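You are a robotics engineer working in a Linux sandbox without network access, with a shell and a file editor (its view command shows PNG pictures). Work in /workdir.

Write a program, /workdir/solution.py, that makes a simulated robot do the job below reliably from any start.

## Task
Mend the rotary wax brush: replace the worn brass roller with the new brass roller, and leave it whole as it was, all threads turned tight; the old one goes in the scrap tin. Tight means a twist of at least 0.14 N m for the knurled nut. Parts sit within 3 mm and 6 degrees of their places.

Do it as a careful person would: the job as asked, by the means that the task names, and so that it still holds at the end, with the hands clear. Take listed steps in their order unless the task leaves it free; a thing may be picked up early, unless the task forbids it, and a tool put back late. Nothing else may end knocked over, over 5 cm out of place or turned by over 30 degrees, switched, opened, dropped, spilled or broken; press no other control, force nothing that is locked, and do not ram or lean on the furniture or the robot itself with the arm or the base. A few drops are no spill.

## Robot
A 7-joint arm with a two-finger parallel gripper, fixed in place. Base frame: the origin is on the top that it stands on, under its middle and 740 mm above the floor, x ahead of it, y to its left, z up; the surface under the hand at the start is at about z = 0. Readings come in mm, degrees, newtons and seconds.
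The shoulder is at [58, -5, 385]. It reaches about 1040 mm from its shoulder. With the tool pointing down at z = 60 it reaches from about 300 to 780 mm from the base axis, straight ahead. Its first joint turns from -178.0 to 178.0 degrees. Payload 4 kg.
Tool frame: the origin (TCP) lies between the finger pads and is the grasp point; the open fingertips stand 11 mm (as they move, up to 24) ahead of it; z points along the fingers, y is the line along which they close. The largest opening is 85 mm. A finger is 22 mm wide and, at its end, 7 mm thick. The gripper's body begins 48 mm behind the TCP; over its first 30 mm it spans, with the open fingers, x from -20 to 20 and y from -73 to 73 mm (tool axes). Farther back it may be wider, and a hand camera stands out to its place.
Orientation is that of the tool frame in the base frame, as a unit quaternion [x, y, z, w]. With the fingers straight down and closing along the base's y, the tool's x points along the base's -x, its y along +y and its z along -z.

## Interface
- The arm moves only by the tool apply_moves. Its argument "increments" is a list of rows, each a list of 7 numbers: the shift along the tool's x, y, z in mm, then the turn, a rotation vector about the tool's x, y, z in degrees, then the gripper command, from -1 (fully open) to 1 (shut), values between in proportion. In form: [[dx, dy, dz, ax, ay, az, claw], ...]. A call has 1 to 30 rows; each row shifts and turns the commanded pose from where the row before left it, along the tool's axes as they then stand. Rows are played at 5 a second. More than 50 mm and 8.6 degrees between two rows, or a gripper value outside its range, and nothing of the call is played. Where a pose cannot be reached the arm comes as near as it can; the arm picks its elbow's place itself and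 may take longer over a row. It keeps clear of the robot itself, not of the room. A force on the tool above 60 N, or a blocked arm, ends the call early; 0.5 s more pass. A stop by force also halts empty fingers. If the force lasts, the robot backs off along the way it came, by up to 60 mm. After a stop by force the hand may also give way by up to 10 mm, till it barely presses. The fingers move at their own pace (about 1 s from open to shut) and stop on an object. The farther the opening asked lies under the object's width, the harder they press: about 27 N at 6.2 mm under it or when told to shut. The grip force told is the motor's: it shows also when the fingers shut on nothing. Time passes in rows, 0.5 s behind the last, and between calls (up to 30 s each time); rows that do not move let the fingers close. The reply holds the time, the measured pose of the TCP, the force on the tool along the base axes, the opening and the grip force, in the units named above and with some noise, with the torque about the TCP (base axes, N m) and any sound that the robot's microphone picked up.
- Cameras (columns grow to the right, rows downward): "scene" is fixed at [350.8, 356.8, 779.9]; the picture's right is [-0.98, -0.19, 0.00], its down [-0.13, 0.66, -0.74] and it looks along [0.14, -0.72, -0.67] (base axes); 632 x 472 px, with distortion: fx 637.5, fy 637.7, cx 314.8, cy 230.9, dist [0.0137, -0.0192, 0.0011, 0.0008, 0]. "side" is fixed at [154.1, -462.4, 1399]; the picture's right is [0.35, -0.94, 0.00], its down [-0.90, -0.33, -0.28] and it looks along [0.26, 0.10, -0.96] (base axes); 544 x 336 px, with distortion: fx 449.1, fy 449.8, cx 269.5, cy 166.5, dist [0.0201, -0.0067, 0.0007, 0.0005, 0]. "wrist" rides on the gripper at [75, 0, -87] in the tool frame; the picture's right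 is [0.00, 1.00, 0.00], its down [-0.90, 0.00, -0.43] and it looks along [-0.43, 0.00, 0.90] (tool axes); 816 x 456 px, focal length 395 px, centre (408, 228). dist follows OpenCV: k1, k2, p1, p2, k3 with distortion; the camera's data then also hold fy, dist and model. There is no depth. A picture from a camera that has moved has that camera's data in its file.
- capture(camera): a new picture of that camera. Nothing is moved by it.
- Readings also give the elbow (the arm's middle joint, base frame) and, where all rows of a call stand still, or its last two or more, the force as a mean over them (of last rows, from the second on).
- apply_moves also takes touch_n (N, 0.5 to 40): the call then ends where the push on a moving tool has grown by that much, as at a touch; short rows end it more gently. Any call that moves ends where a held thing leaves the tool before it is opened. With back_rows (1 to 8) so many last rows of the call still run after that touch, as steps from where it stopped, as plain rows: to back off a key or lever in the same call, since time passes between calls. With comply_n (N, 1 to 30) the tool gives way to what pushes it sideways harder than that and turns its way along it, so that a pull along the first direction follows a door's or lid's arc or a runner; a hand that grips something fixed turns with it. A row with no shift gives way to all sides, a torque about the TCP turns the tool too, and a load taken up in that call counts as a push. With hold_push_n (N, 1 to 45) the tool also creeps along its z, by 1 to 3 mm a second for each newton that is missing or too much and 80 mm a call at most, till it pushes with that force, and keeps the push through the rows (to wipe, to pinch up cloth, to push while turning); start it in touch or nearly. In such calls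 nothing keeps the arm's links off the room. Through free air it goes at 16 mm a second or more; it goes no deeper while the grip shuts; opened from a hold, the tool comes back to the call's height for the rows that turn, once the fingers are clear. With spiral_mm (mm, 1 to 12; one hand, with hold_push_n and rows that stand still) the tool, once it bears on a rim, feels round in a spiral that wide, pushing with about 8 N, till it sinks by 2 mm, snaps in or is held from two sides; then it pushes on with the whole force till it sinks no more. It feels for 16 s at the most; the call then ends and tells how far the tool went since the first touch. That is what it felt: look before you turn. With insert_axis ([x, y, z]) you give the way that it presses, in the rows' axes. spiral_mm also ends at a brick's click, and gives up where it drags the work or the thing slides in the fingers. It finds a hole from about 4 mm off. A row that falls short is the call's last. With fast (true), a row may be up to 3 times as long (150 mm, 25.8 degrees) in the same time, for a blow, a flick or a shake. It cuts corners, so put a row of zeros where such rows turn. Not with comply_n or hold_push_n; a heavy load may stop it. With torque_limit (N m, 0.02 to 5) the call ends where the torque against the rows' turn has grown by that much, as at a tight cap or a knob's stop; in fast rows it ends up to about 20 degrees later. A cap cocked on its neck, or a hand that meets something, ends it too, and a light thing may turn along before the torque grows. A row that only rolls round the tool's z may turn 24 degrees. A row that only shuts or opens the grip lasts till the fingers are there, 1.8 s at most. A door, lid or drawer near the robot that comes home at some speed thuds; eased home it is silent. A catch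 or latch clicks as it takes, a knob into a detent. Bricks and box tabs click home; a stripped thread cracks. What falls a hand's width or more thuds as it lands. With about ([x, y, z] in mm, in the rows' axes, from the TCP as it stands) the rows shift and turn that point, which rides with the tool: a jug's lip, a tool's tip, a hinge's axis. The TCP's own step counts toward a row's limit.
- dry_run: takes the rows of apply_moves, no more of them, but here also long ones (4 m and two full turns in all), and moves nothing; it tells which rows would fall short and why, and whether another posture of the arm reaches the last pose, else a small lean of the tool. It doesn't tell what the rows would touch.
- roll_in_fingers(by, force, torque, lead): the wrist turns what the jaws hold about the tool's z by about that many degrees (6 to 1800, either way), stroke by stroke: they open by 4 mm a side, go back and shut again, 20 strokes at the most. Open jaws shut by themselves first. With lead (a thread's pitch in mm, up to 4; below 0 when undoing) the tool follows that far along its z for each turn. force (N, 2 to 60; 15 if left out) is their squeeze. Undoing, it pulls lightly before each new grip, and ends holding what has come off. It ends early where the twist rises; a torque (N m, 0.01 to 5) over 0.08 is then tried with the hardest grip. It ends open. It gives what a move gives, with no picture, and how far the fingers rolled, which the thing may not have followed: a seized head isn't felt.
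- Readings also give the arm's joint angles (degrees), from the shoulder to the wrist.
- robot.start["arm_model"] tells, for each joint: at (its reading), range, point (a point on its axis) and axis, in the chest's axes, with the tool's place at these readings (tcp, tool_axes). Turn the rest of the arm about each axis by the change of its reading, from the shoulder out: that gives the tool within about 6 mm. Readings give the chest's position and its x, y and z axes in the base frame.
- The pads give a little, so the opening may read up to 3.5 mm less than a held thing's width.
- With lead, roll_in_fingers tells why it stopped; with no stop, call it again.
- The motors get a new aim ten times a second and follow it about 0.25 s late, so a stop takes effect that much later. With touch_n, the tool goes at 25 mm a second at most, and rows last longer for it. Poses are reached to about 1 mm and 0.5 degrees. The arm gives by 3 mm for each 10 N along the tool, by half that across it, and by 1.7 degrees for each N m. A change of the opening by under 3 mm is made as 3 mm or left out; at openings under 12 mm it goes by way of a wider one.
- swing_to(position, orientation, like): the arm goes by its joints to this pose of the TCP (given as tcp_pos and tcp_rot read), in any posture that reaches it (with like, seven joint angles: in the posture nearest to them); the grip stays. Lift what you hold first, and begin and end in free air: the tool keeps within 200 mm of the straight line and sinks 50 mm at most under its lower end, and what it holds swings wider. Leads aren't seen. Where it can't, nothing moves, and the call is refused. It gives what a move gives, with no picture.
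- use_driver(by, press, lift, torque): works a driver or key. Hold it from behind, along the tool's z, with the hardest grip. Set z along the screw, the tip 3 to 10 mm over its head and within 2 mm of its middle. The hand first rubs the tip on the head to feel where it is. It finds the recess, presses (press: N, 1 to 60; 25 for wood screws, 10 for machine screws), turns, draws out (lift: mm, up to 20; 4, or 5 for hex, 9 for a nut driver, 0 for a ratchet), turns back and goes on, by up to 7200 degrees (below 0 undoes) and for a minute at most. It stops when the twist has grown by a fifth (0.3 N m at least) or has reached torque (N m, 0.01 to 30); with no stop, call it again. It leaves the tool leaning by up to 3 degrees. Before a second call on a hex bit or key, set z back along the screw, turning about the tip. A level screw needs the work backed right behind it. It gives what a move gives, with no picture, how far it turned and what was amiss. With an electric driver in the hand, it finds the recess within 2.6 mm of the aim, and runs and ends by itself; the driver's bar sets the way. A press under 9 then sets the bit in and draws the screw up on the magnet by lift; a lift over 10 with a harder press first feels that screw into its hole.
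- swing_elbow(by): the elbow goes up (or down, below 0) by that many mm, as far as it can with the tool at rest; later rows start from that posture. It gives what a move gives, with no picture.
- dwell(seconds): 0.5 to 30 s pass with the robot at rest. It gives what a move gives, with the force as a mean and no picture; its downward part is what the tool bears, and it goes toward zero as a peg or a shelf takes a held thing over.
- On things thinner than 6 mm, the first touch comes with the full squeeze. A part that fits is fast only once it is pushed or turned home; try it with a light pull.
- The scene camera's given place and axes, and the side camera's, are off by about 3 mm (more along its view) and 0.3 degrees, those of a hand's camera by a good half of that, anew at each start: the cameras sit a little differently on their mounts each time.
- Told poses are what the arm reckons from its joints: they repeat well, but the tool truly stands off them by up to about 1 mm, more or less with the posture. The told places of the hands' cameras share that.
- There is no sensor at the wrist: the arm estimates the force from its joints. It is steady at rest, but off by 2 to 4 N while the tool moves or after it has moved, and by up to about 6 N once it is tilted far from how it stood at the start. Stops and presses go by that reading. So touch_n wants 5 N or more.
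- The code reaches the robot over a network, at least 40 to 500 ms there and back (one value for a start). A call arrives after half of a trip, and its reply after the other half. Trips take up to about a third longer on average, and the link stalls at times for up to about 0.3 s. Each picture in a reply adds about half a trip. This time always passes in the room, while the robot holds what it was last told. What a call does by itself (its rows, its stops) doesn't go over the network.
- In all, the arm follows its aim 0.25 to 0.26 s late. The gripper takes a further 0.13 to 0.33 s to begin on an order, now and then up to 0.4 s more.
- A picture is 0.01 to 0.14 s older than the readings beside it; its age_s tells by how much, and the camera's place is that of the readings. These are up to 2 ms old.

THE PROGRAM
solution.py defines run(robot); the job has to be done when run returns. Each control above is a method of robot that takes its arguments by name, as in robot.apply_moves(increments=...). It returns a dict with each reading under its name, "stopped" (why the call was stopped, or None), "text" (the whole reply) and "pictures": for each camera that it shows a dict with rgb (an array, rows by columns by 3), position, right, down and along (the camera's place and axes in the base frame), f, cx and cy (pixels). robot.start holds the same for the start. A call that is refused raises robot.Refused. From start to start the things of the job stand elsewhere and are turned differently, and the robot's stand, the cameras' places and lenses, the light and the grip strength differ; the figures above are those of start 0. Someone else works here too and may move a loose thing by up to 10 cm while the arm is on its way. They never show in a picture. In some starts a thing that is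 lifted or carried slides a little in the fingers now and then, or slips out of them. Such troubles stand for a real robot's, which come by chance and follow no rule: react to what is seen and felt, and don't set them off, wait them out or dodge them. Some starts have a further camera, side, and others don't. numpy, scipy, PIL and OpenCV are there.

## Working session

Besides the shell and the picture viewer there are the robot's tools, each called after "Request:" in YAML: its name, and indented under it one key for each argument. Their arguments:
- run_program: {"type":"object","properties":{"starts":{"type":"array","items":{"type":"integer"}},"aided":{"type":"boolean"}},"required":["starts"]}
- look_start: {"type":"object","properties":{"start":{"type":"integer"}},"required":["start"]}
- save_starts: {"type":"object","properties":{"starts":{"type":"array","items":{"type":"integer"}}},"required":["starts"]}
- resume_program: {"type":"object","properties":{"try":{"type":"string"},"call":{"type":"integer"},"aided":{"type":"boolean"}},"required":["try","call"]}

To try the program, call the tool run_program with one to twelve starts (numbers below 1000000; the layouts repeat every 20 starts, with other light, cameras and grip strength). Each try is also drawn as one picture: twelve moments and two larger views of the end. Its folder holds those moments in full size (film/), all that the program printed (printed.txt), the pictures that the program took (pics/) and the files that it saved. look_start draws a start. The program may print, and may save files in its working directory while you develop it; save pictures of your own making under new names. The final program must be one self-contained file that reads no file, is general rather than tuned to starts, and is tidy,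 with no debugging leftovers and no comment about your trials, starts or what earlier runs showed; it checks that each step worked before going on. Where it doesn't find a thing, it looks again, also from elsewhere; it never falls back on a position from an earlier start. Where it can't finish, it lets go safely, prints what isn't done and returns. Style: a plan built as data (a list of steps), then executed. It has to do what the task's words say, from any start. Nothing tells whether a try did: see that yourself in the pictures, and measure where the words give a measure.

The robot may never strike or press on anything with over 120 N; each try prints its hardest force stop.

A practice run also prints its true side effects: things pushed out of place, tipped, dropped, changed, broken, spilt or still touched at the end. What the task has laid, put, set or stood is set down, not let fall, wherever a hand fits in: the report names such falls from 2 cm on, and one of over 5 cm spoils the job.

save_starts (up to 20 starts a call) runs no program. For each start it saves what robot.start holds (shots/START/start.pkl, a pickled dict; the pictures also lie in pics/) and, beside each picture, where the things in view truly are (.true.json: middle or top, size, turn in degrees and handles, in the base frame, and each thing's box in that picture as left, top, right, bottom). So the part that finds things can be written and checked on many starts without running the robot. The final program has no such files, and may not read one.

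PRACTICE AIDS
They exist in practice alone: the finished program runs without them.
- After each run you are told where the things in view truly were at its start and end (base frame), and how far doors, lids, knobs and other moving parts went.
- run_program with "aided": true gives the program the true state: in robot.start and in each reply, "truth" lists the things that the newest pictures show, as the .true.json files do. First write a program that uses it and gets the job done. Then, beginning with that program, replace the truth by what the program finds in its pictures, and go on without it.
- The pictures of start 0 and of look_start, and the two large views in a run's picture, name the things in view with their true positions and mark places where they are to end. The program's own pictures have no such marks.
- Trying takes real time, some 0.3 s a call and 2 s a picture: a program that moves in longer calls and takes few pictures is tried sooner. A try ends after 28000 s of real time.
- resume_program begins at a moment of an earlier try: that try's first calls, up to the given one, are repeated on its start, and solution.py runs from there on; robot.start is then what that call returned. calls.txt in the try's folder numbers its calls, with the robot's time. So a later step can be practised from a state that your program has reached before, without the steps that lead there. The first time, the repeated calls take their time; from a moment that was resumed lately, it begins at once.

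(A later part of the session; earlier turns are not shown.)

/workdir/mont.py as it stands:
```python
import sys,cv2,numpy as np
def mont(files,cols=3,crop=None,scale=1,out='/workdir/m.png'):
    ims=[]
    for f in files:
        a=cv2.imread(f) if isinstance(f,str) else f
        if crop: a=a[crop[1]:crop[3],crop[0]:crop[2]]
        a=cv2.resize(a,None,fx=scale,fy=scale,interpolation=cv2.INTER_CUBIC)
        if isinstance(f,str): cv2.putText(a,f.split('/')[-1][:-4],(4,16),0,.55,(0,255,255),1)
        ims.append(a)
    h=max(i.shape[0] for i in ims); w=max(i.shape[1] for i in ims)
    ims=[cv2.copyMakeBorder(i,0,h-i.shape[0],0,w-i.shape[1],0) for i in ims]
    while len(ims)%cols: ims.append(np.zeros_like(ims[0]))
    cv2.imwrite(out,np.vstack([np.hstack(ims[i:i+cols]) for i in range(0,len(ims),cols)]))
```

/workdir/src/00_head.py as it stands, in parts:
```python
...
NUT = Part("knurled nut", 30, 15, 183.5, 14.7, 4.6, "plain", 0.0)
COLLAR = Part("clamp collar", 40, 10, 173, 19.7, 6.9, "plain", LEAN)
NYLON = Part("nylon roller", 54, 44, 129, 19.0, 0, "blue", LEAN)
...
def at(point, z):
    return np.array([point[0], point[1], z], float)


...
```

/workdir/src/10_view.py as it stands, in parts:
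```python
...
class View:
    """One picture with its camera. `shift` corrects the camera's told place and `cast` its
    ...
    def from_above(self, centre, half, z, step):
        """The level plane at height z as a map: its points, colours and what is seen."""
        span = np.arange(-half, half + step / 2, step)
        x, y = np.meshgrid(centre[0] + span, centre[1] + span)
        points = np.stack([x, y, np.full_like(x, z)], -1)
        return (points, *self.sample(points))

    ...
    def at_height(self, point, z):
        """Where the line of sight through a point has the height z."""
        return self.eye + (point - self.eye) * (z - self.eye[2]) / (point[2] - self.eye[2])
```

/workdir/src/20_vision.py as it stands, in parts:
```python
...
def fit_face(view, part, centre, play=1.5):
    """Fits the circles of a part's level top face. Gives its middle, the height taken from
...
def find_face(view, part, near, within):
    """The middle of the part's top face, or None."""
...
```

```bash
cd /workdir; cut -c1-230 runs/006_start6/log.txt | grep -v capture; cat > pv.py <<'E'
import pickle,sys,glob
from mont import *
def pics(run,nums,cols=3,crop=None,scale=1):
    d=glob.glob(f'/workdir/runs/{run}*')[0]; ims=[]
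    for n in nums:
        r=pickle.load(open(f'{d}/c{n:03d}.pkl','rb')); a=r['pic']['rgb'][:,:,::-1]
        if crop: a=a[crop[1]:crop[3],crop[0]:crop[2]]
        a=cv2.resize(a,None,fx=scale,fy=scale,interpolation=cv2.INTER_AREA if scale<1 else cv2.INTER_CUBIC)
        cv2.putText(a,f"{n} {r['who'][:40]}",(4,14),0,.45,(0,255,255),1); ims.append(a)
    mont(ims,cols)
E
python3 -c "
from pv import *
pics('006',[4,6,8,10],2,None,.8)"
```

```text
== find the brush, the tin and the new roller (call 0)
1 t1.3 survey/fingers apply_moves {'increments': 1} p[371.2, -307.5, 375.1] F[0.1, -0.1, -0.1] Mz-0.01 o85.3/0.0 q[-42, 19, 4, 89, -1, 72, -134] 
2 t14.6 survey/swing swing_to {'position': [372.0, -288.0, 400.0], 'like': [-53.46, 17.54, 0.0, 88.55, -15.26, 76.64, 102.37], 'orientation': [0.92, 0.38, 0.12, -0.05]} p[372.5, -287.6, 399.9] F[0.6, -0.2, 1.0] Mz-0.17 o85.3/0.1 q
3 t15.4 survey/swing/go apply_moves {'increments': 1} p[371.3, -288.7, 399.9] F[0.0, -0.1, 1.6] Mz-0.09 o85.3/0.0 q[-54, 17, 0, 89, -16, 76, 103] 
   # find_face knurled nut near [372.0, -288.0, 198.5] -> [3.07, -0.87, 8.92]
   # find_tin [514.15, -415.98, 40.0] 135.0
   # find_face new brass roller near [268.08, -183.92, 49.0] -> [39.65, 43.02, -3.59]
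   # axis [374.15, -289.98, 0.0] shift [0.0, 0.0, 0.0] flats None {'new br': [308.5, -141.8, 5.0]}
== measure the brush's axis (call 4)
5 t18.1 calibrate/go/go apply_moves {'increments': 5} p[374.7, -290.4, 240.3] F[-0.7, -0.2, 0.8] Mz-0.02 o85.3/0.0 q[-44, 27, -1, 104, 0, 48, 105] 
   # find_face knurled nut near [374.15, -289.98, 198.5] -> [1.48, 1.03, 2.15]
7 t24.4 calibrate/go/go apply_moves {'increments': 27} p[373.9, -290.1, 241.1] F[-0.4, 0.8, -0.2] Mz-0.09 o85.3/0.1 q[-8, 35, 52, 106, -33, 56, -64] 
   # find_face knurled nut near [374.15, -289.98, 198.5] -> [1.11, 3.96, -0.3]
9 t28.1 calibrate/go/go apply_moves {'increments': 14} p[374.2, -290.5, 240.7] F[-0.8, 0.0, 0.9] Mz-0.13 o85.3/0.0 q[-25, 28, 26, 105, -16, 50, 20] 
```

View /workdir/m.png

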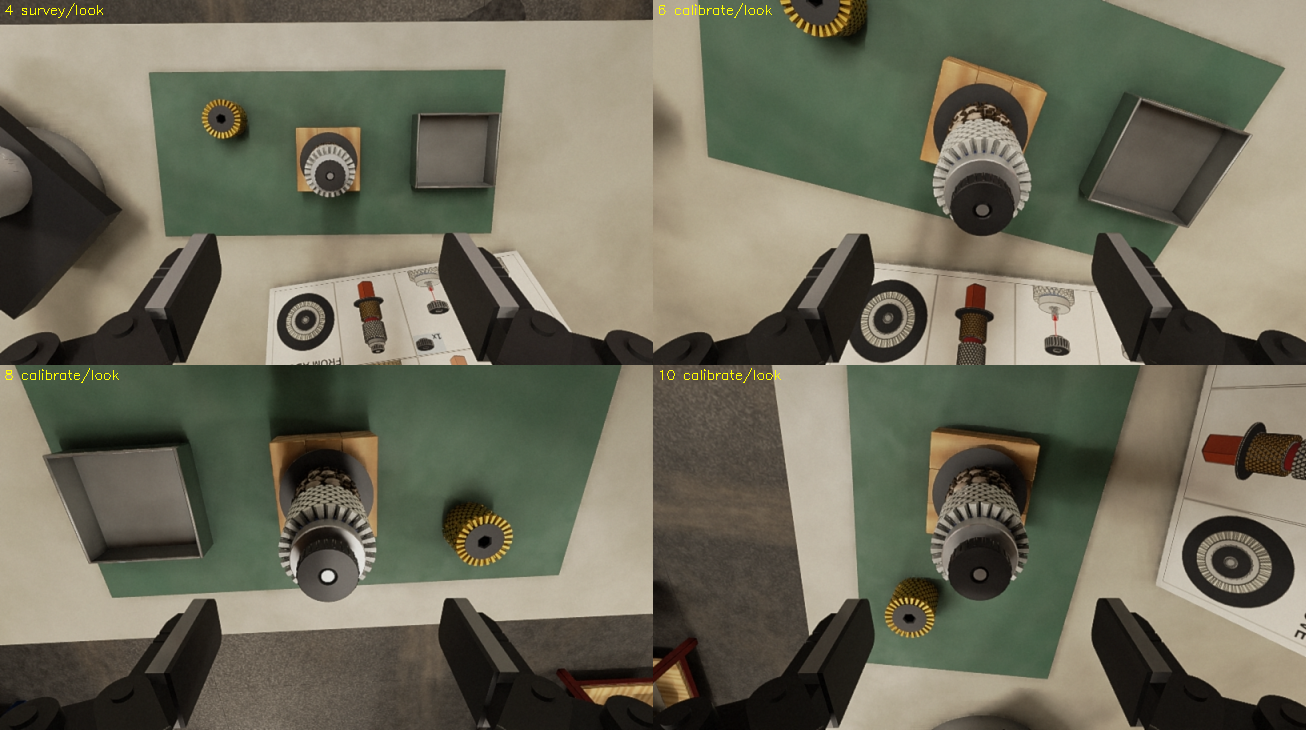

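```bash
cd /workdir; cat > dv.py <<'E'
import pickle,glob,sys
exec(''.join(open(f'/workdir/src/{f}.py').read() for f in ['00_head','10_view','20_vision','30_arm','40_job']))
from mont import mont
def load(run,n):
    d=glob.glob(f'/workdir/runs/{run}*')[0]; r=pickle.load(open(f'{d}/c{n:03d}.pkl','rb'))
    return View(r['pic'],r['axes']@r['shift'],r['cast']),r
def overlay(V,part,c,half=24,step=.125):
    P,im,ok=V.from_above(c,half,c[2],step); im=(255*np.clip(im/255,0,1)**.6).astype(np.uint8)[::-1,:,::-1].copy(); m=im.shape[0]//2
    for r in (part.rim,part.bore):
        for a in np.arange(0,6.28,.2): cv2.circle(im,(int(round(m+r/step*np.cos(a))),int(round(m+r/step*np.sin(a)))),1,(0,0,255),-1)
    return im
E
python3 -c "
from dv import *
ims=[];L=[];Rr=[]
for n in (6,8,10):
    V,r=load('006',n); c=find_face(V,NUT,np.array([374.77,-289.91,198.5]),15); print(c,fit_face(V,NUT,c)[1],V.at_height(c,198.5)); ims.append(overlay(V,NUT,c))
    L.append(np.hstack([np.eye(2),-r['axes'][:2,:2]])); Rr.append(V.at_height(c,198.5)[:2])
s=np.linalg.lstsq(np.vstack(L),np.concatenate(Rr),rcond=None)[0]; print(s,np.vstack(L)@s-np.concatenate(Rr))
mont(ims,3)"
```

```text
[ 375.62805126 -288.93867065  200.66602383] 0.8854166666666666 [ 375.05760302 -290.06427677  198.5       ]
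[ 375.25282366 -286.03302457  198.2225832 ] 0.9427083333333334 [ 375.13094957 -286.14495862  198.5       ]
[ 372.24278997 -287.71136543  198.1285763 ] 0.84375 [ 372.41432911 -287.84598586  198.5       ]
[ 374.65441733 -288.03931086    1.70620966   -1.20083453] [-0.13588644 -0.04426247 -0.0199936   0.14150812  0.15588004 -0.09724564]
```

View /workdir/m.png

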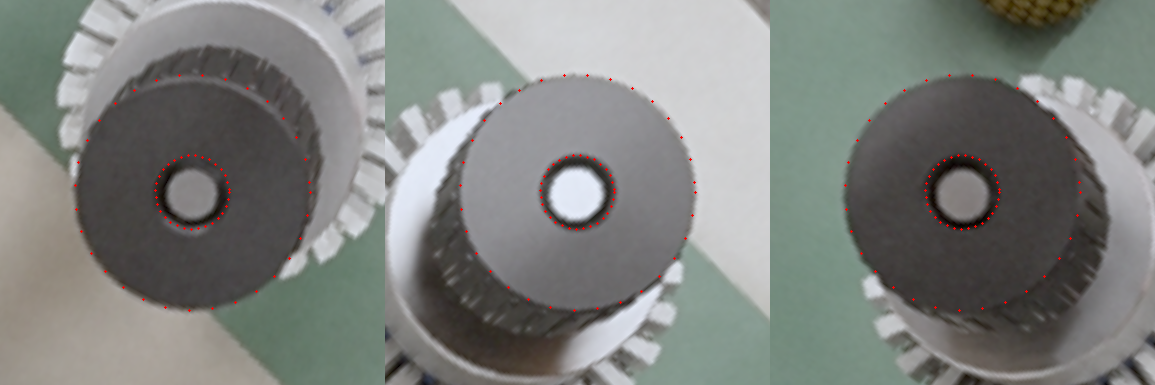

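```bash
cd /workdir; python3 -c "
from dv import *
for n in (4,6,8,10):
    V,r=load('006',n); print(np.round((V.eye-r['tcp'])@r['axes'],2),np.round(V.axes@r['axes'],4).tolist())
for f in ['003_start6/n1','003_start6/n2_2','004_start6/nut_held','004_start6/nut_held2','004_start6/nut_down','004_start6/collar_held','004_start6/nylon_l5','004_start6/nylon_down','004_start6/spacer_t']:
    r=pickle.load(open('runs/'+f+'.pkl','rb')); V=View(r['pic'],0,np.ones(3)); p=NUT if '/n' in f and 'nylon' not in f else COLLAR if 'coll' in f else NYLON
    z={NUT:r['tcp'][2]-11.1,COLLAR:r['tcp'][2]-13.6,NYLON:r['tcp'][2]+2.6}[p]
    c=find_face(V,p,at(r['tcp'],z),10)
    print(f,np.round((V.eye-r['tcp'])@r['R'],2),None if c is None else np.round((V.at_height(c,z)-r['tcp'])@r['R'],2),np.round(r['R'][:2,0],2))
"
```

```text
[ 75.91  -1.63 -87.95] [[-0.0054, 1.0, -0.0051], [-0.9038, -0.0069, -0.4279], [-0.428, 0.0023, 0.9038]]
[ 76.42  -1.04 -88.6 ] [[-0.0037, 1.0, -0.0004], [-0.9042, -0.0035, -0.4269], [-0.4269, -0.0013, 0.9043]]
[ 74.27   1.64 -87.9 ] [[-0.0072, 1.0, -0.002], [-0.9026, -0.0073, -0.4304], [-0.4305, -0.0012, 0.9026]]
[ 73.34  -0.54 -87.9 ] [[-0.0039, 1.0, 0.0015], [-0.9033, -0.0029, -0.429], [-0.4289, -0.003, 0.9034]]
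003_start6/n1 [ 73.41  -0.16 -88.31] [-3.94  1.51 11.09] [ 0.17 -0.98]
003_start6/n2_2 [ 75.64   1.78 -87.74] [-0.61  2.99 11.13] [-0.98  0.17]
004_start6/nut_held [ 75.16   1.52 -88.2 ] [-1.16  3.09 11.13] [-0.98  0.18]
004_start6/nut_held2 [ 74.04   1.34 -88.15] [-2.26  2.58 11.11] [-0.71 -0.71]
004_start6/nut_down [ 74.     1.34 -87.73] [-2.25  2.71 11.11] [-0.71 -0.71]
004_start6/collar_held [ 74.48   1.45 -87.46] [-2.43  2.83 13.6 ] [-0.71 -0.71]
004_start6/nylon_l5 [ 74.1    1.35 -87.86] [-2.68  2.85 -2.59] [-0.71 -0.7 ]
004_start6/nylon_down [ 74.03   1.38 -87.95] [-3.    2.87 -2.59] [-0.7  -0.71]
004_start6/spacer_t [ 74.72   1.09 -88.6 ] None [-0.54 -0.54]
```

```bash
cd /workdir && cat src/00_head.py src/10_view.py src/20_vision.py
```

```text
"""Replace the worn brass roller of a rotary wax brush.

The brush stands upright in a block on a green work board. Its hexagon shaft carries, from
below, the brass roller, a spacer, the nylon roller, a collar and a knurled nut. The parts
come off one by one and wait on the board, the worn roller goes into the tin, and the stack
is built up again on the new roller. The shaft is longer than the fingers, so the hand leans
for everything but the nut; the wrist camera then looks straight down on what it holds.

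Lengths are in mm and angles in degrees, in the base frame unless said otherwise.
"""
from dataclasses import dataclass

import cv2
import numpy as np
from scipy.spatial.transform import Rotation


@dataclass(frozen=True)
class Part:
    name: str
    width: float
    height: float
    seat: float      # height of its underside on the brush
    rim: float       # radius of its flat top face
    bore: float      # radius of its round bore; 0 for a hexagon
    colour: str
    lean: float      # of the hand that grips it


LEAN = 40.0
NUT = Part("knurled nut", 30, 15, 183.5, 14.7, 4.6, "plain", 0.0)
COLLAR = Part("clamp collar", 40, 10, 173, 19.7, 6.9, "plain", LEAN)
NYLON = Part("nylon roller", 54, 44, 129, 19.0, 0, "blue", LEAN)
SPACER = Part("spacer", 36, 12, 117, 17.8, 6.7, "red", LEAN)
WORN = Part("worn brass roller", 54, 44, 73, 19.0, 0, "plain", LEAN)
NEW = Part("new brass roller", 54, 44, 73, 19.0, 0, "brass", LEAN)

BOARD, BOARD_TOP = (540, 260), 5.0
TIN, TIN_FLOOR, TIN_RIM = (118, 108), 9.0, 40.0
BLOCK_HALF, BLOCK_TOP = 45.0, 53.0
SHAFT_TOP, HEX_TOP = 198.0, 176.0
PITCH, TIGHT, TWIST = 1.25, 0.14, 0.25       # the nut's thread; twists in N m
UP = np.array([0.0, 0.0, 1.0])


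class Trouble(Exception):
    """A step did not work."""


class Lost(Trouble):
    """The part has left the fingers."""


def wrap(angle, period=360.0):
    return (angle + period / 2) % period - period / 2


def level(angle):
    """The level unit vector at this heading."""
    return np.array([np.cos(np.radians(angle)), np.sin(np.radians(angle)), 0.0])


def at(point, z):
    return np.array([point[0], point[1], z], float)


def apart(a, b):
    return float(np.hypot(a[0] - b[0], a[1] - b[1]))


# ---------------------------------------------------------------- pictures

class View:
    """One picture with its camera. `shift` corrects the camera's told place and `cast` its
    colours; with no cast given, the picture's light surfaces count as grey."""

    def __init__(self, pic, shift=0.0, cast=None):
        rgb = np.asarray(pic["rgb"], np.float32)
        if cast is None:
            pixels = rgb[::4, ::4].reshape(-1, 3)
            pixels = pixels[pixels.max(axis=1) <= max(250, np.median(pixels.max(axis=1)))]
            light = pixels.sum(axis=1)
            cast = np.median(pixels[light >= np.percentile(light, 80)], axis=0) + 1
            cast = cast / cast.mean()
        self.rgb, self.cast = rgb / cast, cast
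        self.eye = np.asarray(pic["position"], float) + shift
        self.axes = np.array([pic["right"], pic["down"], pic["along"]], float)
        self.focal = np.array([pic["f"], pic.get("fy", pic["f"])], float)
        self.middle = np.array([pic["cx"], pic["cy"]], float) - 0.5
        self.dist = np.asarray(pic.get("dist", np.zeros(5)), float)

    def project(self, points):
        cam = (np.asarray(points, float) - self.eye) @ self.axes.T
        depth = np.maximum(cam[..., 2], 1e-3)
        x, y = np.clip(cam[..., 0] / depth, -2, 2), np.clip(cam[..., 1] / depth, -2, 2)
        k1, k2, p1, p2, k3 = self.dist
        r2 = x * x + y * y
        gain = np.maximum(1 + r2 * (k1 + r2 * (k2 + r2 * k3)), 0.7)
        u = x * gain + 2 * p1 * x * y + p2 * (r2 + 2 * x * x)
        v = y * gain + p1 * (r2 + 2 * y * y) + 2 * p2 * x * y
        return np.stack([u, v], -1) * self.focal + self.middle

    def sample(self, points):
        """Colours at a 2-D array of points, and whether each lies in the picture."""
        px = self.project(points).astype(np.float32)
        rows, cols = self.rgb.shape[:2]
        seen = (px[..., 0] > 1) & (px[..., 0] < cols - 2) & (px[..., 1] > 1) & (px[..., 1] < rows - 2)
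        return cv2.remap(self.rgb, px, None, cv2.INTER_LINEAR, borderMode=cv2.BORDER_REPLICATE), seen

    def from_above(self, centre, half, z, step):
        """The level plane at height z as a map: its points, colours and what is seen."""
        span = np.arange(-half, half + step / 2, step)
        x, y = np.meshgrid(centre[0] + span, centre[1] + span)
        points = np.stack([x, y, np.full_like(x, z)], -1)
        return (points, *self.sample(points))

    def around(self, centre, radii, angles):
        """Colours on level circles, one row for each angle."""
        spokes = np.stack([np.cos(angles), np.sin(angles), 0 * angles], -1)
        return self.sample(centre + spokes[:, None, :] * np.asarray(radii)[..., None])

    def at_height(self, point, z):
        """Where the line of sight through a point has the height z."""
        return self.eye + (point - self.eye) * (z - self.eye[2]) / (point[2] - self.eye[2])


def greenness(rgb):
    """1 where a colour is the board's green, 0 where it is not."""
    r, g, b = np.moveaxis(np.log(rgb + 6.0), -1, 0)
    return np.clip((g - r - 0.09) / 0.08, 0, 1) * np.clip((g - b + 0.03) / 0.05, 0, 1)


def edge_field(rgb, seen):
    """Edges as complex numbers: strength from 0 to 1, at twice the angle of their normal."""
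    tone = cv2.GaussianBlur(np.log(rgb + 12.0), (0, 0), 0.8)
    slope = cv2.Sobel(tone, -1, 1, 0, scale=0.125) + 1j * cv2.Sobel(tone, -1, 0, 1, scale=0.125)
    field = (slope * slope).mean(-1)
    inside = cv2.erode(seen.astype(np.uint8), np.ones((5, 5), np.uint8))
    return inside * field / (np.abs(field) + 0.03 ** 2)


def correlate(image, kernel):
    return cv2.filter2D(image.astype(np.float32), -1, kernel.astype(np.float32),
                        borderType=cv2.BORDER_CONSTANT)


def follows(field, outline):
    """How well the edges round each place follow an outline, given like an edge field."""
    outline = outline / np.abs(outline).sum()
    return correlate(field.real, outline.real) + correlate(field.imag, outline.imag)


def patch(half, step):
    """Offsets from a kernel's middle, as complex numbers."""
    span = np.arange(-np.ceil(half / step), np.ceil(half / step) + 1) * step
    return span[None, :] + 1j * span[:, None]


def find_board(views):
    """The middle of the green board and the heading of its length, or None."""
    step, green = 6.0, 0.0
    for view in views:
        points, rgb, seen = view.from_above((0, 0), 1020, BOARD_TOP, step)
        green = np.maximum(green, greenness(rgb) * seen)
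    offsets, best = patch(340, step), (0.0, None, None)
    for heading in np.arange(0, 180, 1.5):
        turned = offsets * np.exp(-1j * np.radians(heading))
        outside = np.maximum(np.abs(turned.real) - BOARD[0] / 2, np.abs(turned.imag) - BOARD[1] / 2)
        kernel = np.where(outside < 0, 1.0, -1.0 * (outside < 30))
        score = correlate(green, kernel / (outside < 0).sum())
        if score.max() > best[0]:
            best = (score.max(), points[np.unravel_index(score.argmax(), score.shape)], heading)
    return best[1:] if best[0] > 0.55 else None


def find_tin(view, near, within):
    """The middle of the tin's rim and the heading of its length, or None."""
    step = 2.0
    points, rgb, seen = view.from_above(near, within + 90, TIN_RIM, step)
    field, offsets, best = edge_field(rgb, seen), patch(86, step), (0.0, None, None)
    inner = (np.abs(offsets) < 42).astype(float)
    allowed = correlate(np.maximum(greenness(rgb), ~seen), inner / inner.sum()) < 0.15
    allowed &= np.linalg.norm(points - at(near, TIN_RIM), axis=-1) <= within
    for heading in np.arange(0, 180, 3.0):
        turn = np.exp(1j * np.radians(heading))
        du, dv = np.abs((offsets / turn).real) - TIN[0] / 2, np.abs((offsets / turn).imag) - TIN[1] / 2
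        outline = np.exp(-(np.maximum(du, dv) / step) ** 2) * np.where(du > dv, 1, -1) * turn ** 2
        score = follows(field, outline) * allowed
        if score.max() > best[0]:
            best = (score.max(), points[np.unravel_index(score.argmax(), score.shape)], heading)
    return best[1:] if best[0] > 0.5 else None


def colour_of(view, centre, part):
    """Names the colour of a round face by the face itself and the bristles round it."""
    angles = np.linspace(0, 2 * np.pi, 90, endpoint=False)
    face, _ = view.around(centre, np.linspace(0.55, 0.85, 4) * part.rim, angles)
    ring, _ = view.around(centre, part.rim + np.arange(2.0, 6.0), angles)
    r, g, b = np.median(face.reshape(-1, 3), axis=0) + 4
    brass = (ring[..., 0] > 1.8 * ring[..., 2] + 8) & (ring[..., 1] > 1.5 * ring[..., 2] + 6)
    if r > 1.5 * max(g, b):
        return "red"
    if b > 1.25 * r and b > 1.12 * g:
        return "blue"
    if greenness(np.array([r, g, b])) > 0.9:
        return "green"
    return "brass" if brass.mean() > 0.4 and part.bore == 0 else "plain"


def radial_edges(view, centre, radii, angles):
    """Edge strength across level circles, one row for each angle."""
    outer, seen = view.around(centre, radii + 0.2, angles)
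    inner, _ = view.around(centre, radii - 0.2, angles)
    return np.linalg.norm(np.sqrt(outer + 4) - np.sqrt(inner + 4), axis=-1) * seen


def fit_face(view, part, centre, play=1.5):
    """Fits the circles of a part's level top face. Gives its middle, the height taken from
    how large it looks, and the share of its outline that was found."""
    angles = np.linspace(0, 2 * np.pi, 96, endpoint=False)
    circles = [r for r in (part.rim, part.bore) if r]
    model = np.vstack([np.column_stack([np.cos(angles), np.sin(angles), 0 * angles + r / part.rim])
                       for r in circles])
    offsets, rows = np.arange(-80, 81) * 0.1, np.arange(len(model))

    def edges():
        return np.vstack([radial_edges(view, centre, np.abs(r + offsets), angles) for r in circles])

    def moved(change):
        return view.eye + (centre + at(change, 0) - view.eye) / (1 + change[2] / part.rim)

    table = edges()
    table = table / (table + 0.5 * np.median(table.max(axis=1)) + 0.1)
    span = np.linspace(-play, play, 2 * int(play / 0.25) + 1)
    trials = np.stack(np.meshgrid(span, span, np.arange(-1.25, 1.3, 0.25)), -1).reshape(-1, 3)
    columns = np.clip(np.rint(trials @ model.T / 0.1).astype(int) + 80, 0, 160)
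    centre = moved(trials[table[rows, columns].sum(axis=1).argmax()])
    for window in (0.8, 0.6, 0.5):
        table = edges()
        peak = np.clip((table * np.exp(-0.5 * (offsets / window) ** 2)).argmax(axis=1), 4, 156)
        near = peak[:, None] + np.arange(-4, 5)
        mass = table[rows[:, None], near] ** 2 + 1e-9
        error, strength = (mass * offsets[near]).sum(1) / mass.sum(1), table[rows, peak]
        change = np.zeros(3)
        for _ in range(5):
            weight = strength / (strength + 0.4) / (1 + ((error - model @ change) / 0.2) ** 2) + 1e-6
            change = np.linalg.lstsq(model * weight[:, None], error * weight, rcond=None)[0]
        centre = moved(change)
    return centre, float(np.mean((np.abs(error - model @ change) < 0.35) & (strength > 0.12)))


def find_faces(view, part, near, within):
    """Where the part's top face may be, at the height of `near`; the likeliest first."""
    step = float(np.clip((view.eye[2] - near[2]) / 400, 0.6, 1.2))
    points, rgb, seen = view.from_above(near, within + part.rim + 5, near[2], step)
    field, offsets = edge_field(rgb, seen), patch(part.rim + 4, step)

    def ring(radius, blur):
        return follows(field, np.exp(-((np.abs(offsets) - radius) / blur) ** 2 + 2j * np.angle(offsets)))

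    score = 0.6 * ring(part.rim, 1.0) + 0.4 * ring(part.bore or 6.3, 1.0)
    score *= np.linalg.norm(points - near, axis=-1) <= within
    peaks = np.argwhere((score == cv2.dilate(score, np.ones((15, 15)))) & (score > 0.36))
    peaks = sorted(map(tuple, peaks), key=lambda peak: -score[peak])[:8]
    return [points[p] for p in peaks if colour_of(view, points[p], part) == part.colour]


def find_face(view, part, near, within):
    """The middle of the part's top face, or None."""
    for guess in find_faces(view, part, near, within):
        centre, share = fit_face(view, part, guess)
        if share > 0.5 and abs(centre[2] - near[2]) < 0.07 * (view.eye[2] - near[2]):
            return centre
    return None


def hexagon_turn(view, centre):
    """The heading of the flats of a hexagon bore, from 0 to 60, and how clear it is."""
    step = 0.15
    _, rgb, _ = view.from_above(centre, 12, centre[2], step)
    tone = cv2.GaussianBlur(np.sqrt(rgb + 4).sum(axis=-1), (0, 0), 0.35 / step)
    slope = cv2.Sobel(tone, -1, 1, 0) + 1j * cv2.Sobel(tone, -1, 0, 1)
    offsets = patch(12, step)
    weight = np.abs(slope) ** 2 * (np.abs(np.abs(offsets) - 6.5) < 2.2)
    vote = (weight * np.exp(6j * np.angle(slope))).sum() / (weight.sum() + 1e-9)
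    return float(np.angle(vote, deg=True) / 6 % 60), float(abs(vote))
```

```bash
cd /workdir && cat src/30_arm.py src/90_debug.py build.sh
```

```text
# ---------------------------------------------------------------- the arm

def tool_axes(heading, lean):
    """Fingers down, then leaning towards the camera's side, which faces `heading`."""
    heading, lean = np.broadcast_arrays(heading, lean)
    angles = np.stack([heading, 0 * heading + 180.0, lean], -1)
    return Rotation.from_euler("ZXY", angles, degrees=True).as_matrix()


def fingertip(opening):
    """How far the fingertips stand ahead of the TCP."""
    return np.sqrt(57.5 ** 2 - (opening / 2 - 5.5) ** 2) - 33.0


def hand_spheres(opening):
    """The hand, its camera and the wrist as spheres: x, y, z and radius in the tool frame."""
    half, tip = opening / 2, fingertip(opening)
    pairs = [(0, half + 2, tip - 9, 12), (0, half + 7, tip - 32, 15), (0, half + 11, -38, 19),
             (0, 52, -64, 23), (0, 20, -66, 22), (62, 26, -160, 36), (84, 8, -102, 24)]
    body = [(0, 0, -110, 44), (0, 0, -155, 48), (0, 0, -205, 48), (0, 0, -255, 52), (0, 0, -310, 70)]
    return np.array(body + pairs + [(x, -y, z, r) for x, y, z, r in pairs], float)


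def box(centre, heading, half_length, half_width, top, rounding=0.0):
    """An obstacle that stands on the table; a cylinder is a box that is all rounding."""
    return (centre[0], centre[1], heading, half_length, half_width, top, rounding)


def clearance(spheres, boxes):
    """The least gap between each set of spheres (..., n, 4) and any of the boxes."""
    x, y, heading, half_length, half_width, top, rounding = np.array(boxes, float).T
    s = spheres[..., None]
    flat = (s[..., 0, :] - x + 1j * (s[..., 1, :] - y)) * np.exp(-1j * np.radians(heading))
    du, dv = np.abs(flat.real) - half_length, np.abs(flat.imag) - half_width
    side = np.hypot(np.maximum(du, 0), np.maximum(dv, 0)) + np.minimum(np.maximum(du, dv), 0) - rounding
    over = s[..., 2, :] - top
    gap = np.hypot(np.maximum(side, 0), np.maximum(over, 0)) + np.minimum(np.maximum(side, over), 0)
    return (gap - s[..., 3, :]).min(axis=(-1, -2))


class Arm:
    """Moves the tool to poses given by place, heading and lean, and keeps track of its aim."""

    def __init__(self, robot):
        self.robot, self.claw = robot, -1.0
        model = robot.start["arm_model"]
        points = np.array(model["point"], float)
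        self.shoulder = at(points[0], robot.start["chest position"][2] + points[1][2])
        self.upper, self.fore, self.hand = (float(np.linalg.norm(a - b)) for a, b in (
            (points[3], points[1]), (points[5], points[3]), (np.array(model["tcp"]), points[5])))
        self.limits = np.array(model["range"], float)
        self.adopt(robot.start)

    def adopt(self, reply):
        """Takes the measured pose for the aim, as after a call that chose its own end."""
        self.reply = reply
        self.aim, self.axes = self.place, Rotation.from_quat(reply["tcp_rot"]).as_matrix()
        return reply

    @property
    def place(self):
        return np.array(self.reply["tcp_pos"], float)

    @property
    def opening(self):
        return self.reply["opening"]

    @property
    def heading(self):
        return float(np.degrees(np.arctan2(self.axes[0, 1], -self.axes[1, 1])))

    @property
    def lean(self):
        return float(np.degrees(np.arctan2(self.axes[2, 0], -self.axes[2, 2])))

    def joints(self, places, axes):
        """Joint angles for these poses with the elbow straight up."""
        reach = places - self.hand * axes[..., 2] - self.shoulder
        length = np.linalg.norm(reach, axis=-1)
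        swivel = np.arctan2(reach[..., 1], reach[..., 0])
        bend = np.arccos(np.clip((length ** 2 - self.upper ** 2 - self.fore ** 2) / (2 * self.upper * self.fore), -1, 1))
        lift = np.arccos(reach[..., 2] / length) - np.arctan2(self.fore * np.sin(bend), self.upper + self.fore * np.cos(bend))
        forearm = Rotation.from_euler("ZY", np.stack([swivel, lift + bend], -1).reshape(-1, 2)).as_matrix()
        w = (forearm.transpose(0, 2, 1) @ axes.reshape(-1, 3, 3)).reshape(axes.shape)
        wrist = (-np.arctan2(w[..., 1, 2], w[..., 0, 2]), np.arccos(np.clip(w[..., 2, 2], -1, 1)),
                 np.arctan2(w[..., 2, 1], w[..., 2, 0]))
        return np.degrees(np.stack([swivel, lift, 0 * lift, bend, *wrist], -1))

    def ease(self, places, axes):
        """How many degrees these poses stay clear of joint ends and of a straight elbow or wrist."""
        q = self.joints(places, axes)
        ends = np.minimum(q - self.limits[:, 0], self.limits[:, 1] - q) - [0, 0, 0, 0, 35, 0, 0]
        return np.minimum(ends.min(axis=-1), np.minimum(q[..., 3] - 12, q[..., 5] - 5))

    def path(self, place, heading, lean, step):
        """Waypoints to a pose. The hand turns the way its last joint has room for, and
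        straightens up on the way if that is easier to reach."""
        now, then = self.reply["joint angles"], self.joints(place, tool_axes(heading, lean))
        turn = wrap(heading - self.heading)
        if abs(turn) > 20:
            hint = then[6] - now[6] + then[0] - self.joints(self.aim, self.axes)[0]
            turn = hint + wrap(turn - hint)
        options = []
        for dip in (0.0, 0.5, 1.0) if abs(turn) > 20 else (0.0,):
            swing = abs(turn) + abs(lean - self.lean) + np.pi * dip * max(lean, self.lean)
            count = max(1, int(np.ceil(max(np.linalg.norm(place - self.aim) / step, swing / 7.5))))
            t = np.arange(1, count + 1) / count
            places = self.aim + t[:, None] * (place - self.aim)
            axes = tool_axes(self.heading + t * turn, (self.lean + t * (lean - self.lean)) * (1 - dip * np.sin(np.pi * t)))
            options.append((min(self.ease(places, axes).min(), 8.0) - dip, places, axes))
        return max(options, key=lambda option: option[0])[1:]

    def go(self, place, heading=None, lean=None, step=40.0, **options):
        """Moves in rows of `step`. Says whether the arm went all the way without a stop."""
        heading, lean = self.heading if heading is None else heading, self.lean if lean is None else lean
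        places, axes = self.path(np.asarray(place, float), heading, lean, step)
        for first in range(0, len(places), 30):
            rows = []
            for p, a in zip(places[first:first + 30], axes[first:first + 30]):
                turn = Rotation.from_matrix(self.axes.T @ a).as_rotvec(degrees=True)
                rows.append([*map(float, (p - self.aim) @ self.axes), *map(float, turn), self.claw])
                self.aim, self.axes = p, a
            self.reply = self.robot.apply_moves(increments=rows, **options)
            if self.reply["stopped"] or np.linalg.norm(self.place - self.aim) > 4:
                self.adopt(self.reply)
                return False
        return True

    def trim(self):
        """In free air, takes out what the measured place differs from the aim."""
        for _ in range(3):
            error = self.aim - self.place
            if np.linalg.norm(error) < 0.55:
                break
            self.reply = self.robot.apply_moves(increments=[[*map(float, 0.8 * error @ self.axes), 0, 0, 0, self.claw]])

    def swing(self, place, heading, lean):
        """Goes by the joints into the elbow-up posture, or by rows where that is refused."""
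        axes = tool_axes(heading, lean)
        try:
            self.adopt(self.robot.swing_to(position=place.tolist(), like=self.joints(place, axes).tolist(),
                                           orientation=Rotation.from_matrix(axes).as_quat().tolist()))
        except self.robot.Refused:
            pass
        return self.go(place, heading, lean)

    def fingers(self, opening):
        self.claw = float(np.clip(1 - 2 * opening / 85.0, -1, 1))
        self.reply = self.robot.apply_moves(increments=[[0, 0, 0, 0, 0, 0, self.claw]])

    def rest(self, seconds=0.6):
        """The mean force on the tool at rest."""
        self.reply = self.robot.dwell(seconds=seconds)
        return np.array(self.reply["ft_force"], float)

    def roll(self, **options):
        reply = self.adopt(self.robot.roll_in_fingers(**options))
        self.claw = 1.0 if reply["grasp_force"] > 3 else 1 - 2 * reply["opening"] / 85.0
        return reply


# ---- development hooks (never part of the final file)
import pickle as _pk, traceback as _tb, sys as _sys
_run = run
class _Proxy:
    def __init__(s, r):
        s._r = r; s.start = r.start; s.Refused = r.Refused; s.n = 0; s.log = open('log.txt', 'w'); s.job = None
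    def __getattr__(s, name):
        f = getattr(s._r, name)
        def call(**kw):
            who = []; fr = _sys._getframe(1)
            while fr and fr.f_code.co_name not in ('run',): who.append(fr.f_code.co_name); fr = fr.f_back
            who = '/'.join(w for w in reversed(who) if w not in ('wrapped', 'call'))
            try: rep = f(**kw)
            except s.Refused as e:
                print('   REFUSED', name, who, e); s.log.write(f'REFUSED {name} {who} {e}\n'); raise
            s.n += 1
            ex = [l for l in rep['text'].split('\n') if not l.startswith(('t:', 'tcp_', 'ft_force', 'moment', 'opening', 'grasp_force', 'joint angles', 'elbow', 'chest', 'joints allow', 'mean force', 'stops so far'))]
            ex = [l.split('; the commanded pose')[0].replace('the force on the tool changed by as much as was asked', 'TOUCH') for l in ex]
            k = {a: (len(b) if a == 'increments' else np.round(b, 2).tolist() if a != 'camera' else b) for a, b in kw.items()}
            if name == 'capture':
                fn = f'c{s.n:03d}'
                j = s.job
                _pk.dump({'pic': rep['pictures'][kw['camera']], 'truth': rep.get('truth'), 'who': who, 'tcp': j.arm.place, 'axes': j.arm.axes, 'shift': j.shift, 'cast': j.cast, 'held': j.held and j.held.name, 'step': s.step}, open(fn + '.pkl', 'wb'))
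                t = {x['name'].replace(' roller', '').replace('brass', '').replace('brush ', '').split()[-1]: (*x['centre'], x['yaw'], x['tilt']) for x in rep.get('truth') or [] if 'centre' in x and x['name'] not in ('brush work board', 'wax brush leaflet')}
                s.log.write(f"{s.n} {who} capture {kw['camera']} " + ' '.join(f"{a}({','.join(str(int(v)) for v in b)})" for a, b in t.items()) + '\n')
            else:
                s.log.write(f"{s.n} t{rep.get('t')} {who} {name} {k} p{rep.get('tcp_pos')} F{rep.get('ft_force')} Mz{rep.get('moment',[0,0,0])[2]} o{rep.get('opening')}/{rep.get('grasp_force')} q{[round(v) for v in rep.get('joint angles',[])]} {ex or ''}\n")
            s.log.flush()
            return rep
        return call
def _note(*a):
    _P.log.write('   # ' + ' '.join(str(np.round(x, 2).tolist()) if isinstance(x, (np.ndarray, float, np.floating)) else str(x) for x in a) + '\n')
def _spy(name, show):
    f = globals()[name]
    def wrapped(*a, **k):
        r = f(*a, **k); _note(name, *show(a, r)); return r
    globals()[name] = wrapped
_spy('find_face', lambda a, r: (a[1].name, 'near', a[2], '->', None if r is None else r - a[2]))
_spy('hexagon_turn', lambda a, r: r)
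_spy('find_tin', lambda a, r: r or (None,))
def run(robot):
    global _P, PLAN
    _P = _Proxy(robot); _P.step = ''
    init = Job.__init__
    def wrapped(self, r):
        _P.job = self; init(self, r)
    Job.__init__ = wrapped
    def traced(what, f):
        def wrapped(job, *a):
            _P.step = what
            _pk.dump({k: v for k, v in _state(job).items()}, open(f'state_{_P.n:03d}.pk', 'wb'))
            _P.log.write(f'== {what} (call {_P.n})\n')
            try: return f(job, *a)
            except Exception as e:
                _note('RAISED', type(e).__name__, e); print('  ', what, '->', type(e).__name__, e, 'call', _P.n); raise
            finally: _note('axis', job.axis, 'shift', job.shift, 'flats', job.flats, {p.name[:6]: np.round(v, 1).tolist() for p, v in job.loose.items()})
        wrapped.__name__ = f.__name__
        return wrapped
    PLAN = [(w, traced(w, f), *a) for w, f, *a in PLAN]
    _run(_P)
def _state(job):
    def conv(v):
        if isinstance(v, Part): return ('PART', v.name)
        if isinstance(v, dict): return {conv(a): conv(b) for a, b in v.items()}
        if isinstance(v, list): return [conv(a) for a in v]
        return v
    d = {k: conv(v) for k, v in vars(job).items() if k not in ('robot', 'arm')}
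    d['_arm'] = (job.arm.aim, job.arm.axes, job.arm.claw, job.robot.start.get('arm_model'))
    return d
#!/bin/sh
cd /workdir
cat src/00_head.py src/10_view.py src/20_vision.py src/30_arm.py src/40_job.py > solution.py
[ "$1" = "dbg" ] && cat src/90_debug.py >> solution.py
python3 -m py_compile solution.py
```

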